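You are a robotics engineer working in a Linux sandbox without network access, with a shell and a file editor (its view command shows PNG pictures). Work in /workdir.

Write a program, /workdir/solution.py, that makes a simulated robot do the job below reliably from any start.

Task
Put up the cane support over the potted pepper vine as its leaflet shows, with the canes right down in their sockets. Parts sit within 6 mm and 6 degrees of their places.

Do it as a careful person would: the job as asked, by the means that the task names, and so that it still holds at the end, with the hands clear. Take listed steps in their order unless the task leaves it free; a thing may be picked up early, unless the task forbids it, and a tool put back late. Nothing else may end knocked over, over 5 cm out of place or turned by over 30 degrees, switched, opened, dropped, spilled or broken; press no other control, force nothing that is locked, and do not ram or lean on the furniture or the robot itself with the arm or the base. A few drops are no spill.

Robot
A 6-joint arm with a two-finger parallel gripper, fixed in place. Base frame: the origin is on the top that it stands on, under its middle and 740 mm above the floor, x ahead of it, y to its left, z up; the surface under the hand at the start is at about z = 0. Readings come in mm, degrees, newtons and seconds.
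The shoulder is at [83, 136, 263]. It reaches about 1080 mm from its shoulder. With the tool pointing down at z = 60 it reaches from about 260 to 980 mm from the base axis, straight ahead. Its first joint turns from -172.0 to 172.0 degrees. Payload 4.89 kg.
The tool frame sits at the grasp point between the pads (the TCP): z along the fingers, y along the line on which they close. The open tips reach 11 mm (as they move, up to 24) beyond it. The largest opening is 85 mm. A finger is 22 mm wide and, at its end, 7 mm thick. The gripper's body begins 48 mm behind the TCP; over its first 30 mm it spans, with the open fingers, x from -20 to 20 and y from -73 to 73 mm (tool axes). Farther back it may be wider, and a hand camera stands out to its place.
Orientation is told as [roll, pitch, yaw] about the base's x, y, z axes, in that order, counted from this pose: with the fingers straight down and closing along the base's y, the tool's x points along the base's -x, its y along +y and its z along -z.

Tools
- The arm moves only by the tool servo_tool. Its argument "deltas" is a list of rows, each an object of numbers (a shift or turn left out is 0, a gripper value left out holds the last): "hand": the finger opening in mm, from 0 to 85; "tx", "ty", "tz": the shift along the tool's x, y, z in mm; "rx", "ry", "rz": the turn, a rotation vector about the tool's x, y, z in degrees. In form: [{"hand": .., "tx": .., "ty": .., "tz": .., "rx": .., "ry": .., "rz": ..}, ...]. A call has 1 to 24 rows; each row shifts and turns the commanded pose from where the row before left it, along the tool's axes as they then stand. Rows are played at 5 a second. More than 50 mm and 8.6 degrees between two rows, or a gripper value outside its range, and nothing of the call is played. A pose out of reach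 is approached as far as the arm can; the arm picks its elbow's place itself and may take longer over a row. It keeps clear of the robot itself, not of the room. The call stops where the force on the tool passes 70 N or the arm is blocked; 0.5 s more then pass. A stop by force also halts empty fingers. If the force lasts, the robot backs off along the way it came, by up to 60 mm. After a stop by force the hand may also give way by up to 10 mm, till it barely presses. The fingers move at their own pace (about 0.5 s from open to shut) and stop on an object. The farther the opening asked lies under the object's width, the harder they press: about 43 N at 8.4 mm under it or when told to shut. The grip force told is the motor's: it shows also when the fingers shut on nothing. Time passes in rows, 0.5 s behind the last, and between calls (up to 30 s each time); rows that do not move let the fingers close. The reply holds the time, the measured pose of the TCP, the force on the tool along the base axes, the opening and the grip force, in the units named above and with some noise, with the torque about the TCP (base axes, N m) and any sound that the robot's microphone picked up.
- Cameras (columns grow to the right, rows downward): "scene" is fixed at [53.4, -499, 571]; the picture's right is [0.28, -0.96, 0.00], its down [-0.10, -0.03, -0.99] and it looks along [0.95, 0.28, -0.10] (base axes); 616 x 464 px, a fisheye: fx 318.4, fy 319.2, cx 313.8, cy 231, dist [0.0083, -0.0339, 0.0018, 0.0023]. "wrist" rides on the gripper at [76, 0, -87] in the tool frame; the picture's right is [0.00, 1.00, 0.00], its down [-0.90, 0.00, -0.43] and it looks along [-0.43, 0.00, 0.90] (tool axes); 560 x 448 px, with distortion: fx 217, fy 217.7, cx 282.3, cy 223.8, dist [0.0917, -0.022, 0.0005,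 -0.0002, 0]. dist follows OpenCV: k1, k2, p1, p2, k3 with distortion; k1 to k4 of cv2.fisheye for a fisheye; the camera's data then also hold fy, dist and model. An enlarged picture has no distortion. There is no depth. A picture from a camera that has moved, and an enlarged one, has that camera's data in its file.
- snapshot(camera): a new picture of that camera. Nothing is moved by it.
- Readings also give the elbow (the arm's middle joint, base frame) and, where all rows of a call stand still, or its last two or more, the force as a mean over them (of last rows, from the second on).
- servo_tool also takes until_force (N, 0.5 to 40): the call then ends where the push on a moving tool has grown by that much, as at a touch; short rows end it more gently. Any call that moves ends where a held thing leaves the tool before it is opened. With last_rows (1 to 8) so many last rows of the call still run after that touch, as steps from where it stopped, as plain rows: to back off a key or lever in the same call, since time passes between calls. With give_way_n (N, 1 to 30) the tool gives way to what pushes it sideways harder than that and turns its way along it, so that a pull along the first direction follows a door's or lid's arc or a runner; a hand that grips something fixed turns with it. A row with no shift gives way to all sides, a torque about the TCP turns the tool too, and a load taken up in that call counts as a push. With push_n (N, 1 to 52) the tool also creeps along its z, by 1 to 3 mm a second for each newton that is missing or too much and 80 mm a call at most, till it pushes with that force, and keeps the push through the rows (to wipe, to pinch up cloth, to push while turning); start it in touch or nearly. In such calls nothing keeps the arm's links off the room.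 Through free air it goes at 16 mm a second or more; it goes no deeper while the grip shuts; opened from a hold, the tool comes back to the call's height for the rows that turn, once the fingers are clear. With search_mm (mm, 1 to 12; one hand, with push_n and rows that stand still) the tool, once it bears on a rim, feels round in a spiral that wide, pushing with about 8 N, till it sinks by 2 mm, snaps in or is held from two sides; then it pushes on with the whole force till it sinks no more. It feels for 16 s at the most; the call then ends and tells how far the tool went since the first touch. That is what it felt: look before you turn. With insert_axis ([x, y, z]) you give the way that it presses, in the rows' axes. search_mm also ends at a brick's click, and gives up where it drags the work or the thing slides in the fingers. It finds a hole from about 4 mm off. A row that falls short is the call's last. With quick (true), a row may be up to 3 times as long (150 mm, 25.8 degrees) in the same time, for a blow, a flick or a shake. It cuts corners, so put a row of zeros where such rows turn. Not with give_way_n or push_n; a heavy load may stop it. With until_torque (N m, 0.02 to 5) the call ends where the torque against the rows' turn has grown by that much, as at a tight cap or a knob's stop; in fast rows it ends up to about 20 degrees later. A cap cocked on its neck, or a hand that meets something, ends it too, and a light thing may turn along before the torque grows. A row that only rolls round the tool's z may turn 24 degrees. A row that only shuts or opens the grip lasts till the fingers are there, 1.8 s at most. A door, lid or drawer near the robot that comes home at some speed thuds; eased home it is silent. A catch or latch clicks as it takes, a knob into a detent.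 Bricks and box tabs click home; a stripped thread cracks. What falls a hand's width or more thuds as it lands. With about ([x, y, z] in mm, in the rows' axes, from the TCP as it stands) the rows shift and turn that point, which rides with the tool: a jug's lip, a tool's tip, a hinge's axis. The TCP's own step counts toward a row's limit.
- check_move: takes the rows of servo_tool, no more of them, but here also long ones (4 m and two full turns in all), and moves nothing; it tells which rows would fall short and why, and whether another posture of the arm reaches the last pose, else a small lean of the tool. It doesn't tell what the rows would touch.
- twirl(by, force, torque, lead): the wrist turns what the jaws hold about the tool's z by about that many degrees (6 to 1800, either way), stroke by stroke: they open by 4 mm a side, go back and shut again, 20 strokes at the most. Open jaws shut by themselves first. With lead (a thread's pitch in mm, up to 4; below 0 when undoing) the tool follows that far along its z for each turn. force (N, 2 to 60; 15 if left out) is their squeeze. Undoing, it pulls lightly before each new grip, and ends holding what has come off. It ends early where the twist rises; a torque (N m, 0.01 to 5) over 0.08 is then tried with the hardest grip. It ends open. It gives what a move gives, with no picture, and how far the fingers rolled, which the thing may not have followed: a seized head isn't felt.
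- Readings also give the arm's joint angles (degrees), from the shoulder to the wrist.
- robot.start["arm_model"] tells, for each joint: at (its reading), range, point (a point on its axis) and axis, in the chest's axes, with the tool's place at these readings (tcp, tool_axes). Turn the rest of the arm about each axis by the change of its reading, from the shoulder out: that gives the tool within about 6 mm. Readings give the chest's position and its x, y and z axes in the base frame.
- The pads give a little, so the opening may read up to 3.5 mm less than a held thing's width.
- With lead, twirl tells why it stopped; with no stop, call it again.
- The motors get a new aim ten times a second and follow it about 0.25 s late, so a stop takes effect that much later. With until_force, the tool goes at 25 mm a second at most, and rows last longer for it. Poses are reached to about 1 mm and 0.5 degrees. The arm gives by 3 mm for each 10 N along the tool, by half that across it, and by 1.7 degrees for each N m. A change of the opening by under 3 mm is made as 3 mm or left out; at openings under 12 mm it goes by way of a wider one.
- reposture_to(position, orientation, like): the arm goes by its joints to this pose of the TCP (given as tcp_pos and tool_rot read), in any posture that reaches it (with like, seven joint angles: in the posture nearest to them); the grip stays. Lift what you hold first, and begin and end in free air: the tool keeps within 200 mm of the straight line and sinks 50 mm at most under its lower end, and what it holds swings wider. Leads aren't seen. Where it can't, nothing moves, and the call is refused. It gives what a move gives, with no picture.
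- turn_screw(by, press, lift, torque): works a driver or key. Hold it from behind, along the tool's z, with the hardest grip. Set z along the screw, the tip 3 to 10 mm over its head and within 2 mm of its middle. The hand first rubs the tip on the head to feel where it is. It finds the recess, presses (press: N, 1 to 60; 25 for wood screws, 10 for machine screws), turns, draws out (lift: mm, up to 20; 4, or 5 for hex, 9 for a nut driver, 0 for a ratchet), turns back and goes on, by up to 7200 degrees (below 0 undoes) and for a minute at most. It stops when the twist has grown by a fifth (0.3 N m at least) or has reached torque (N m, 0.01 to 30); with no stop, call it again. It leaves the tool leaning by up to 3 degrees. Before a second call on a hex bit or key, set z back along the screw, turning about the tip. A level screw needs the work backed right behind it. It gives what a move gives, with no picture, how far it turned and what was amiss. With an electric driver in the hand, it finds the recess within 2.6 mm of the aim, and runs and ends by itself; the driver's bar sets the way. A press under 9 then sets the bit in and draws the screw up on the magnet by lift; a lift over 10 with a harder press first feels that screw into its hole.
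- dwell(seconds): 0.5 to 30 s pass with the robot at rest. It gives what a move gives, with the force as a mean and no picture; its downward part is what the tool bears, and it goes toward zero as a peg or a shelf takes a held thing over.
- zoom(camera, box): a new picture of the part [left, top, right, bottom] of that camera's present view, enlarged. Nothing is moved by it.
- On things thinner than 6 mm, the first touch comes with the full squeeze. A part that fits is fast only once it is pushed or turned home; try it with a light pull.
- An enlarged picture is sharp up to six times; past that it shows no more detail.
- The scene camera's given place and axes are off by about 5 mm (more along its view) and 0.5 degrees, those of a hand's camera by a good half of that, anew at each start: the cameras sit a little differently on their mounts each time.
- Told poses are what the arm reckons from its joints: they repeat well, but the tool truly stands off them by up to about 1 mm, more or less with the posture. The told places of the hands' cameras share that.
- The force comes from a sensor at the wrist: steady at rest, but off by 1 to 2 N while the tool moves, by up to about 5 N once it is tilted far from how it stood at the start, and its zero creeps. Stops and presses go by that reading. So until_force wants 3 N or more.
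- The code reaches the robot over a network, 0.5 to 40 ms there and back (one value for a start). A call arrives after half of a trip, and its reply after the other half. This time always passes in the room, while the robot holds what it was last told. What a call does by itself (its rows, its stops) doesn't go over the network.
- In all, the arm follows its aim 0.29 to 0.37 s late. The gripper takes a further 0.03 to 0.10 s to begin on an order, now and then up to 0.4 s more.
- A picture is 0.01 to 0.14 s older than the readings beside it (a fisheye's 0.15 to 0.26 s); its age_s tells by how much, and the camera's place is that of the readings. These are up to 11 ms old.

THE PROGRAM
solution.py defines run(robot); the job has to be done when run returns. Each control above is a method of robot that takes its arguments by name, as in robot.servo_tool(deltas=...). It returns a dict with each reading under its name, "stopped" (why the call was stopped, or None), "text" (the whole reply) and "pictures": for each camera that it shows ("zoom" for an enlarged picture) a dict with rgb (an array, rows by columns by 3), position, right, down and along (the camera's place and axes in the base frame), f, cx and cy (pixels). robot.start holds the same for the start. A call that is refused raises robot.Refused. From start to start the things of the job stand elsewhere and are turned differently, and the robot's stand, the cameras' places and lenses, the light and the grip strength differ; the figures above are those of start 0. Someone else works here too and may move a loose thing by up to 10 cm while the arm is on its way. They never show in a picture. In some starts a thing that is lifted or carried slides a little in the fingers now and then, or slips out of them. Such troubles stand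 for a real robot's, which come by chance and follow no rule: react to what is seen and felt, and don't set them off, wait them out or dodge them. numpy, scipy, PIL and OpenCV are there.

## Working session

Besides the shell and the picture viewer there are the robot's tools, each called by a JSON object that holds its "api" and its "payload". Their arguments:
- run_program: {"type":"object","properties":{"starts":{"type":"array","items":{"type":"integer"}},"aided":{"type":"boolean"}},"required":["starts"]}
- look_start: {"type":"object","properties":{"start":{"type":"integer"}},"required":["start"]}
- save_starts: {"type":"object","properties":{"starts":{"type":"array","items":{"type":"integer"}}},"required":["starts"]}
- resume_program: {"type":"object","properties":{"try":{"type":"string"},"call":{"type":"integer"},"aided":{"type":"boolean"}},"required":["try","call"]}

Start 0 reads:
t: 0.0
tcp_pos: [490.6, 64.2, 326.3]
tool_rot: [0.0, 0.0, 0.0]
ft_force: [0.0, 0.0, 0.0]
wrist_torque: [0.0, 0.0, 0.0]
width: 85.0
grip_force: 0.0
joint angles: [-9.5, -8.2, 0.0, 115.3, 107.1, 90.0, -9.4]
elbow: [1.1, 17.1, 684.0]
chest position: [-0.2, 0.1, 263.0]
chest axes: [[1.0, 0.0, 0.0], [0.0, 1.0, 0.0], [0.0, 0.0, 1.0]]
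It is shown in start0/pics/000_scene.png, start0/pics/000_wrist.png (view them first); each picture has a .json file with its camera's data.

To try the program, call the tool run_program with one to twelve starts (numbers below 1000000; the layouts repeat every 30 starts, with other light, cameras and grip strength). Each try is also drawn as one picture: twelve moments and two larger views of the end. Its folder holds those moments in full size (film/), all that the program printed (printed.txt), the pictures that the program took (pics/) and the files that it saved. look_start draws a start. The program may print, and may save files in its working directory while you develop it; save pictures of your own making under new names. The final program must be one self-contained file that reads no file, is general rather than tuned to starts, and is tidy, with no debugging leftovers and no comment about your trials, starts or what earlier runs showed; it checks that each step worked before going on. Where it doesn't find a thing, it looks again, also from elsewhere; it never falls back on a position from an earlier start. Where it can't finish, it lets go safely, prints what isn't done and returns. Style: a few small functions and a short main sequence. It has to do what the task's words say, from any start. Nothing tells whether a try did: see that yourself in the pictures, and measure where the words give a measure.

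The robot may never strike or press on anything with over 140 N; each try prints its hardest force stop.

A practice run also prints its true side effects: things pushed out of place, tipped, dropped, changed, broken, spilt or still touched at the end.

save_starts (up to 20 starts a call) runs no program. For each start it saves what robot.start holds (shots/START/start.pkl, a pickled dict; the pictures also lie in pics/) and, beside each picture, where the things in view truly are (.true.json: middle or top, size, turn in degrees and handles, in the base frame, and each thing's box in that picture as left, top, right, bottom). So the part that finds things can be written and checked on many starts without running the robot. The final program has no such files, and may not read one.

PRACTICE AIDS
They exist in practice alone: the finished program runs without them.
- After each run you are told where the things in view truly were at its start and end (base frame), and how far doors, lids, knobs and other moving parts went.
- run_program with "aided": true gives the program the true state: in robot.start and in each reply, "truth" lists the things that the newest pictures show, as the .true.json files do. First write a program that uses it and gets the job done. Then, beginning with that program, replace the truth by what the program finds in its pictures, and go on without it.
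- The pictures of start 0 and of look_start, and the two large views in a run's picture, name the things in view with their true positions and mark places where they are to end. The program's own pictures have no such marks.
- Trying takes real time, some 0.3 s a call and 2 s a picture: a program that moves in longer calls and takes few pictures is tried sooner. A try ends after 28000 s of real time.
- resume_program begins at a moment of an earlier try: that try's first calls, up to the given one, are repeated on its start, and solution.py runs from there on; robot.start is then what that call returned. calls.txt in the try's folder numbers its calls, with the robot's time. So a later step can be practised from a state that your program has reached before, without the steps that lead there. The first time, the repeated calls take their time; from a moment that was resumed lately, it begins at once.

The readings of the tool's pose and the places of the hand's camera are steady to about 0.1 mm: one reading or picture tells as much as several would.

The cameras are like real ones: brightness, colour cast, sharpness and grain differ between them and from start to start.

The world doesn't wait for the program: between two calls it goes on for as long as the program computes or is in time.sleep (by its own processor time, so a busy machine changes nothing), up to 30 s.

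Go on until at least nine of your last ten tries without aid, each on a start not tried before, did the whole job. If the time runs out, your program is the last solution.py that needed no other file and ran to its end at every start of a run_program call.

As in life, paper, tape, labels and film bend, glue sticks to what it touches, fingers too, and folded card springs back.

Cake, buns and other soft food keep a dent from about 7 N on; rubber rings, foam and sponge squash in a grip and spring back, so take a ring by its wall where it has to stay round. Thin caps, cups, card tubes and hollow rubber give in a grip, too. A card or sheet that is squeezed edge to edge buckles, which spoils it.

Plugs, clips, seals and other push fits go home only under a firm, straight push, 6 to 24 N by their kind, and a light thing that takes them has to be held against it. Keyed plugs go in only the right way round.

```bash
cd /workdir; ls -laR . | head -50; cat start0/pics/*.json; nproc; free -g
```

```text
.:
total 16
drwxr-xr-x  4 agent agent 4096 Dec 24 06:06 .
drwxr-xr-x 22 root  root  4096 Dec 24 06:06 ..
drwxr-xr-x  2 agent agent 4096 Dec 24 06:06 pics
drwxr-xr-x  3 agent agent 4096 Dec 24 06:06 start0

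./pics:
total 8
drwxr-xr-x 2 agent agent 4096 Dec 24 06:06 .
drwxr-xr-x 4 agent agent 4096 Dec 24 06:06 ..

./start0:
total 12
drwxr-xr-x 3 agent agent 4096 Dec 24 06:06 .
drwxr-xr-x 4 agent agent 4096 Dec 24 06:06 ..
drwxr-xr-x 2 agent agent 4096 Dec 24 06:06 pics

./start0/pics:
total 728
drwxr-xr-x 2 agent agent   4096 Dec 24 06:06 .
drwxr-xr-x 3 agent agent   4096 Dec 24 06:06 ..
-rw-r--r-- 1 agent agent    270 Jan  1  1970 000_scene.json
-rw-r--r-- 1 agent agent 412926 Jan  1  1970 000_scene.png
-rw-r--r-- 1 agent agent    268 Jan  1  1970 000_wrist.json
-rw-r--r-- 1 agent agent 314261 Jan  1  1970 000_wrist.png
{"position": [53.4, -499.0, 571.0], "right": [0.2807, -0.9598, 0.0], "down": [-0.0996, -0.0291, -0.9946], "along": [0.9546, 0.2792, -0.1037], "f": 318.4, "cx": 313.8, "cy": 231.0, "fy": 319.2, "dist": [0.0083, -0.0339, 0.0018, 0.0023], "model": "fisheye", "age_s": 0.18}{"position": [414.0, 63.2, 412.2], "right": [0.0006, 1.0, 0.0013], "down": [0.9024, -0.0012, 0.4309], "along": [0.4309, 0.001, -0.9024], "f": 217.0, "cx": 282.3, "cy": 223.8, "fy": 217.7, "dist": [0.0917, -0.022, 0.0005, -0.0002, 0], "model": "radial", "age_s": 0.023}2
               total        used        free      shared  buff/cache   available
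Mem:               3           0           3           0           0           3
Swap:              0           0           0
```

View /workdir/start0/pics/000_scene.png

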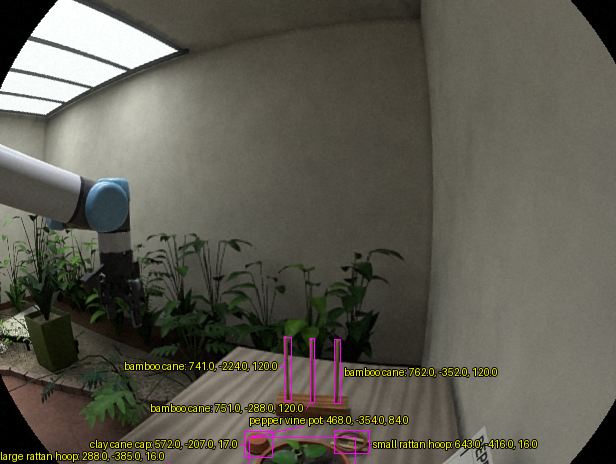

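View /workdir/start0/pics/000_wrist.png

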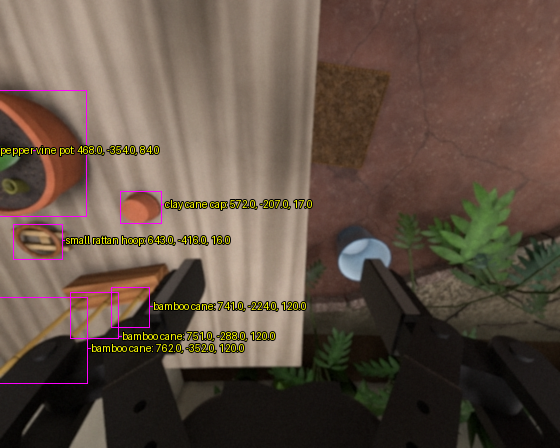

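{"api": "save_starts", "payload": {"starts": [0,1,2,3,4,5,6,7,8,9,10,11,12,13,14,15,16,17,18,19]}}

```text
shots/0: start.pkl, pics/000_scene.true.json, pics/000_wrist.true.json
shots/1: start.pkl, pics/000_scene.true.json, pics/000_wrist.true.json
shots/2: start.pkl, pics/000_scene.true.json, pics/000_wrist.true.json
shots/3: start.pkl, pics/000_scene.true.json, pics/000_wrist.true.json
shots/4: start.pkl, pics/000_scene.true.json, pics/000_wrist.true.json
shots/5: start.pkl, pics/000_scene.true.json, pics/000_wrist.true.json
shots/6: start.pkl, pics/000_scene.true.json, pics/000_wrist.true.json
shots/7: start.pkl, pics/000_scene.true.json, pics/000_wrist.true.json
shots/8: start.pkl, pics/000_scene.true.json, pics/000_wrist.true.json
shots/9: start.pkl, pics/000_scene.true.json, pics/000_wrist.true.json
shots/10: start.pkl, pics/000_scene.true.json, pics/000_wrist.true.json
shots/11: start.pkl, pics/000_scene.true.json, pics/000_wrist.true.json
shots/12: start.pkl, pics/000_scene.true.json, pics/000_wrist.true.json
shots/13: start.pkl, pics/000_scene.true.json, pics/000_wrist.true.json
shots/14: start.pkl, pics/000_scene.true.json, pics/000_wrist.true.json
shots/15: start.pkl, pics/000_scene.true.json, pics/000_wrist.true.json
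shots/16: start.pkl, pics/000_scene.true.json, pics/000_wrist.true.json
shots/17: start.pkl, pics/000_scene.true.json, pics/000_wrist.true.json
shots/18: start.pkl, pics/000_scene.true.json, pics/000_wrist.true.json
shots/19: start.pkl, pics/000_scene.true.json, pics/000_wrist.true.json
```

{"api": "look_start", "payload": {"start": 1}}

```text
t: 0.0
tcp_pos: [449.0, -178.4, 331.3]
tool_rot: [0.0, 0.0, -0.1]
ft_force: [0.0, 0.0, 0.0]
wrist_torque: [0.0, 0.0, 0.0]
width: 85.0
grip_force: 0.0
joint angles: [-42.8, -9.5, 0.0, 115.6, 106.2, 90.0, -42.8]
elbow: [13.0, 52.9, 682.0]
chest position: [-0.0, 0.1, 263.0]
chest axes: [[1.0, -0.0002, 0.0], [0.0002, 1.0, 0.0], [0.0, 0.0, 1.0]]
pictures: runs/002_start1/pics/000_scene.png, runs/002_start1/pics/000_wrist.png
```

```bash
cd /workdir; cat shots/0/pics/*.true.json; echo; python3 -c "
import pickle
d=pickle.load(open('shots/0/start.pkl','rb'))
for k,v in d.items():
    if k!='pictures': print(k,v)
for k,v in d['pictures'].items():
    print(k,{a:(b if a!='rgb' else b.shape) for a,b in v.items()})
"; ls shots/0/pics; python3 -c "import cv2,scipy,numpy,sys;print(cv2.__version__,scipy.__version__,numpy.__version__,sys.version)"; pip list 2>/dev/null
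```

```text
{"time_s": 0.0, "things": [{"name": "pepper vine pot", "centre": [468.0, -354.0, 84.0], "size": [184.0, 181.0, 167.0], "yaw": -180.0, "tilt": 0, "foot_top_z": [0.0, 167.0], "box": [249, 437, 355, 517]}, {"name": "bamboo cane", "centre": [741.0, -224.0, 120.0], "size": [9.0, 9.0, 230.0], "yaw": -171.0, "tilt": 0, "foot_top_z": [5.0, 235.0], "box": [284, 337, 291, 400]}, {"name": "bamboo cane", "centre": [751.0, -288.0, 120.0], "size": [9.0, 9.0, 230.0], "yaw": -171.0, "tilt": 0, "foot_top_z": [5.0, 235.0], "box": [310, 338, 314, 402]}, {"name": "bamboo cane", "centre": [762.0, -352.0, 120.0], "size": [9.0, 9.0, 230.0], "yaw": -171.0, "tilt": 0, "foot_top_z": [5.0, 235.0], "box": [334, 339, 340, 403]}, {"name": "large rattan hoop", "centre": [288.0, -385.0, 16.0], "size": [102.0, 102.0, 7.0], "yaw": -151.0, "tilt": 0, "foot_top_z": [12.0, 19.0], "box": [250, 532, 322, 579]}, {"name": "small rattan hoop", "centre": [643.0, -416.0, 16.0], "size": [76.0, 76.0, 7.0], "yaw": 174.0, "tilt": 0, "foot_top_z": [12.0, 19.0], "box": [334, 430, 369, 453]}, {"name": "clay cane cap", "centre": [572.0, -207.0, 17.0], "size": [59.0, 58.0, 33.0], "yaw": -38.0, "tilt": 0, "foot_top_z": [0.0, 33.0], "box": [244, 431, 272, 457]}]}{"time_s": 0.0, "things": [{"name": "pepper vine pot", "centre": [468.0, -354.0, 84.0], "size": [184.0, 181.0, 167.0], "yaw": -180.0, "tilt": 0, "foot_top_z": [0.0, 167.0], "box": [-7, 90, 86, 216]}, {"name": "bamboo cane", "centre": [741.0, -224.0, 120.0], "size": [9.0, 9.0, 230.0], "yaw": -171.0, "tilt": 0, "foot_top_z": [5.0, 235.0], "box": [111, 287, 149, 327]}, {"name": "bamboo cane", "centre": [751.0, -288.0, 120.0], "size": [9.0, 9.0, 230.0], "yaw": -171.0, "tilt": 0, "foot_top_z": [5.0, 235.0], "box": [70, 292, 118, 338]}, {"name": "bamboo cane",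 "centre": [762.0, -352.0, 120.0], "size": [9.0, 9.0, 230.0], "yaw": -171.0, "tilt": 0, "foot_top_z": [5.0, 235.0], "box": [-7, 297, 87, 383]}, {"name": "large rattan hoop", "centre": [288.0, -385.0, 16.0], "size": [102.0, 102.0, 7.0], "yaw": -151.0, "tilt": 0, "foot_top_z": [12.0, 19.0]}, {"name": "small rattan hoop", "centre": [643.0, -416.0, 16.0], "size": [76.0, 76.0, 7.0], "yaw": 174.0, "tilt": 0, "foot_top_z": [12.0, 19.0], "box": [13, 224, 62, 259]}, {"name": "clay cane cap", "centre": [572.0, -207.0, 17.0], "size": [59.0, 58.0, 33.0], "yaw": -38.0, "tilt": 0, "foot_top_z": [0.0, 33.0], "box": [120, 191, 161, 223]}]}
stopped None
text t: 0.0
tcp_pos: [490.6, 64.2, 326.3]
tool_rot: [0.0, 0.0, 0.0]
ft_force: [0.0, 0.0, 0.0]
wrist_torque: [0.0, 0.0, 0.0]
width: 85.0
grip_force: 0.0
joint angles: [-9.5, -8.2, 0.0, 115.3, 107.1, 90.0, -9.4]
elbow: [1.1, 17.1, 684.0]
chest position: [-0.2, 0.1, 263.0]
chest axes: [[1.0, 0.0, 0.0], [0.0, 1.0, 0.0], [0.0, 0.0, 1.0]]
t 0.0
tcp_pos [490.6, 64.2, 326.3]
tool_rot [0.0, 0.0, 0.0]
ft_force [0.0, 0.0, 0.0]
wrist_torque [0.0, 0.0, 0.0]
width 85.0
grip_force 0.0
joint angles [-9.5, -8.2, 0.0, 115.3, 107.1, 90.0, -9.4]
elbow [1.1, 17.1, 684.0]
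chest position [-0.2, 0.1, 263.0]
chest axes [[1.0, 0.0, 0.0], [0.0, 1.0, 0.0], [0.0, 0.0, 1.0]]
arm_model {'at': [-9.45, -8.19, 0.0, 115.3, 107.13, 89.99, -9.45], 'range': [[-170.0, 170.0], [-95.0, 112.0], [0.0, 0.0], [2.0, 164.0], [-66.0, 273.0], [-170.0, 170.0], [-175.0, 175.0]], 'point': [[60.0, 0.0, 0.0], [82.7, 136.1, 0.0], [82.7, 136.1, 0.0], [1.4, 16.9, 420.7], [371.0, -44.7, 305.4], [391.8, 80.6, 305.4], [490.5, 64.2, 205.5]], 'axis': [[0.0, 0.0, 1.0], [0.1642, 0.9864, 0.0], [0.0, 0.0, 0.0], [0.1642, 0.9864, 0.0], [-0.1642, -0.9864, 0.0], [-0.9864, 0.1642, -0.0005], [0.0005, 0.0, -1.0]], 'slides': [False, False, False, False, False, False, False], 'tcp': [490.6, 64.2, 63.4], 'tool_axes': [[-1.0, 0.0001, -0.0005], [0.0001, 1.0, 0.0], [0.0005, 0.0, -1.0]]}
scene {'position': array([  53.4, -499. ,  571. ]), 'right': array([ 0.2807, -0.9598,  0.    ]), 'down': array([-0.0996, -0.0291, -0.9946]), 'along': array([ 0.9546,  0.2792, -0.1037]), 'f': 318.4, 'cx': 313.8, 'cy': 231.0, 'fy': 319.2, 'dist': array([ 0.0083, -0.0339,  0.0018,  0.0023]), 'model': 'fisheye', 'age_s': 0.18, 'rgb': (464, 616, 3)}
wrist {'position': array([414. ,  63.2, 412.2]), 'right': array([6.0e-04, 1.0e+00, 1.3e-03]), 'down': array([ 0.9024, -0.0012,  0.4309]), 'along': array([ 0.4309,  0.001 , -0.9024]), 'f': 217.0, 'cx': 282.3, 'cy': 223.8, 'fy': 217.7, 'dist': array([ 0.0917, -0.022 ,  0.0005, -0.0002,  0.    ]), 'model': 'radial', 'age_s': 0.023, 'rgb': (448, 560, 3)}
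000_scene.json
000_scene.png
000_scene.true.json
000_wrist.json
000_wrist.png
000_wrist.true.json
4.12.0 1.16.1 2.3.5 3.13.15 (main, Aug  5 2026, 12:25:43) [GCC 15.3.0]
```

```bash
cd /workdir; cat > mont.py <<'E'
import sys,cv2,numpy as np
def mont(files,out,cols=4,w=None):
    ims=[cv2.imread(f) if isinstance(f,str) else f for f in files]
    if w: ims=[cv2.resize(i,(w,int(i.shape[0]*w/i.shape[1])),interpolation=cv2.INTER_AREA) for i in ims]
    H=max(i.shape[0] for i in ims);W=max(i.shape[1] for i in ims)
    rows=(len(ims)+cols-1)//cols
    M=np.zeros((rows*H,cols*W,3),np.uint8)
    for k,i in enumerate(ims): M[k//cols*H:k//cols*H+i.shape[0],k%cols*W:k%cols*W+i.shape[1]]=i
    cv2.imwrite(out,M)
if __name__=='__main__':
    mont(sys.argv[4:],sys.argv[1],int(sys.argv[2]),int(sys.argv[3]) or None)
E
python3 mont.py pics/m1.png 4 480 $(for i in 0 1 2 3 4 5 6 7 8 9 10 11; do echo shots/$i/pics/000_scene.png; done)
python3 mont.py pics/m2.png 4 480 $(for i in 0 1 2 3 4 5 6 7 8 9 10 11; do echo shots/$i/pics/000_wrist.png; done)
```

```text
(no output)
```

View /workdir/pics/m1.png

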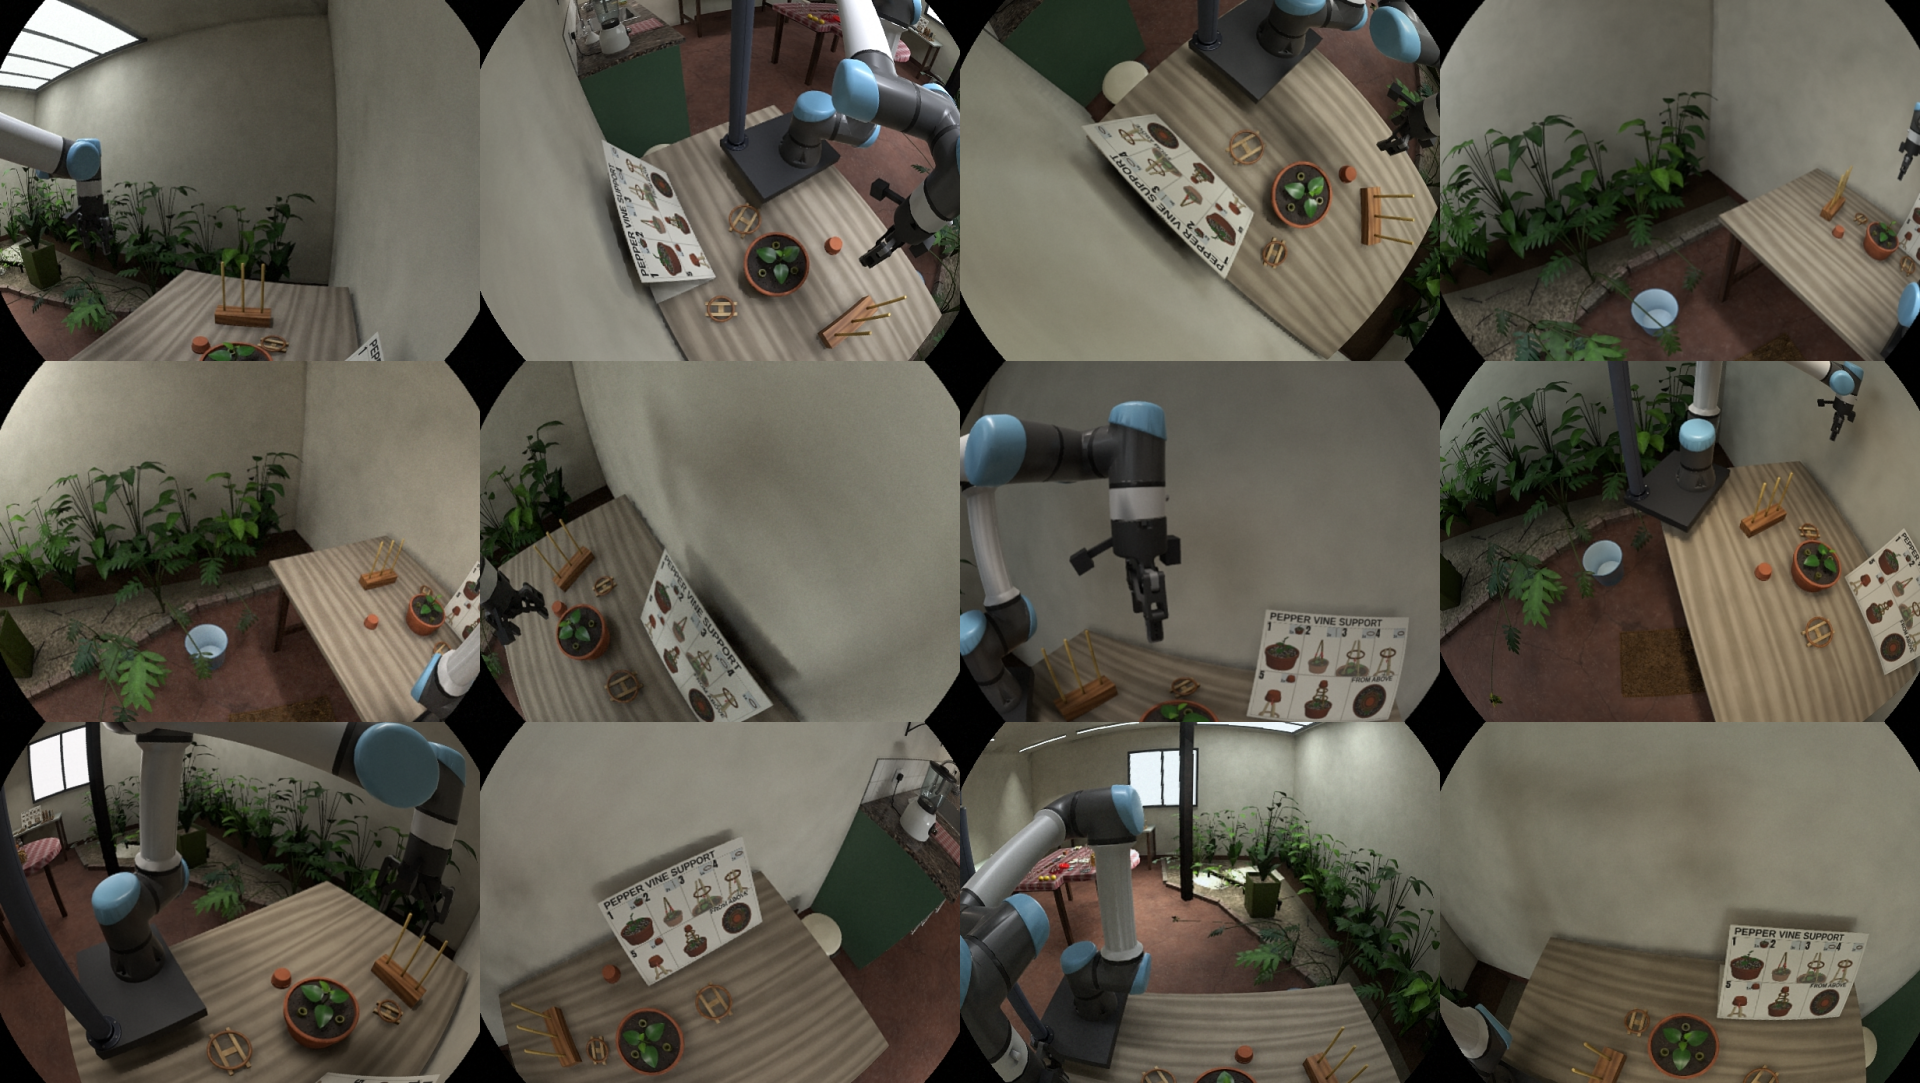

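View /workdir/pics/m2.png

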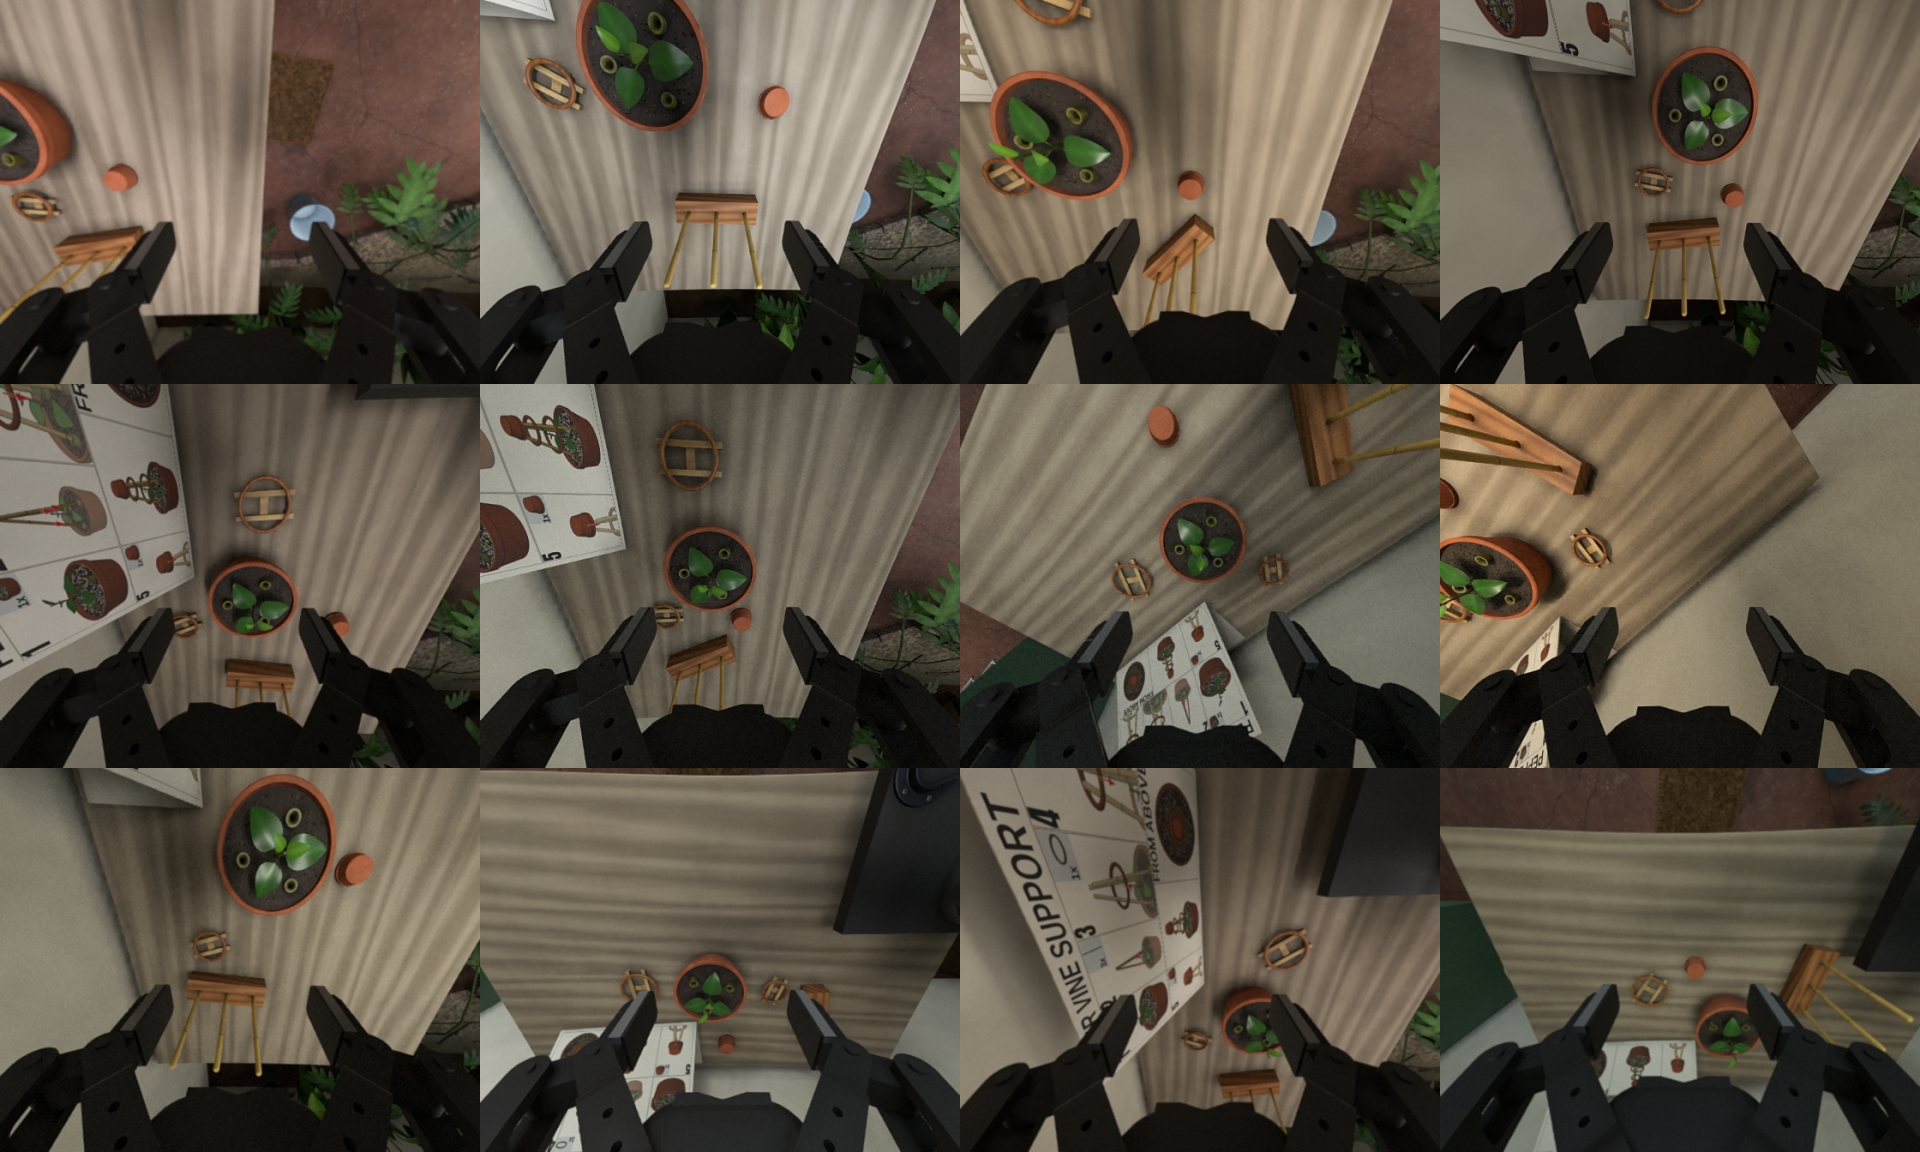

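{"api": "save_starts", "payload": {"starts": [20,21,22,23,24,25,26,27,28,29,30,31,32,36,37,39,60,61,66,67]}}

```text
shots/20: start.pkl, pics/000_scene.true.json, pics/000_wrist.true.json
shots/21: start.pkl, pics/000_scene.true.json, pics/000_wrist.true.json
shots/22: start.pkl, pics/000_scene.true.json, pics/000_wrist.true.json
shots/23: start.pkl, pics/000_scene.true.json, pics/000_wrist.true.json
shots/24: start.pkl, pics/000_scene.true.json, pics/000_wrist.true.json
shots/25: start.pkl, pics/000_scene.true.json, pics/000_wrist.true.json
shots/26: start.pkl, pics/000_scene.true.json, pics/000_wrist.true.json
shots/27: start.pkl, pics/000_scene.true.json, pics/000_wrist.true.json
shots/28: start.pkl, pics/000_scene.true.json, pics/000_wrist.true.json
shots/29: start.pkl, pics/000_scene.true.json, pics/000_wrist.true.json
shots/30: start.pkl, pics/000_scene.true.json, pics/000_wrist.true.json
shots/31: start.pkl, pics/000_scene.true.json, pics/000_wrist.true.json
shots/32: start.pkl, pics/000_scene.true.json, pics/000_wrist.true.json
shots/36: start.pkl, pics/000_scene.true.json, pics/000_wrist.true.json
shots/37: start.pkl, pics/000_scene.true.json, pics/000_wrist.true.json
shots/39: start.pkl, pics/000_scene.true.json, pics/000_wrist.true.json
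shots/60: start.pkl, pics/000_scene.true.json, pics/000_wrist.true.json
shots/61: start.pkl, pics/000_scene.true.json, pics/000_wrist.true.json
shots/66: start.pkl, pics/000_scene.true.json, pics/000_wrist.true.json
shots/67: start.pkl, pics/000_scene.true.json, pics/000_wrist.true.json
```

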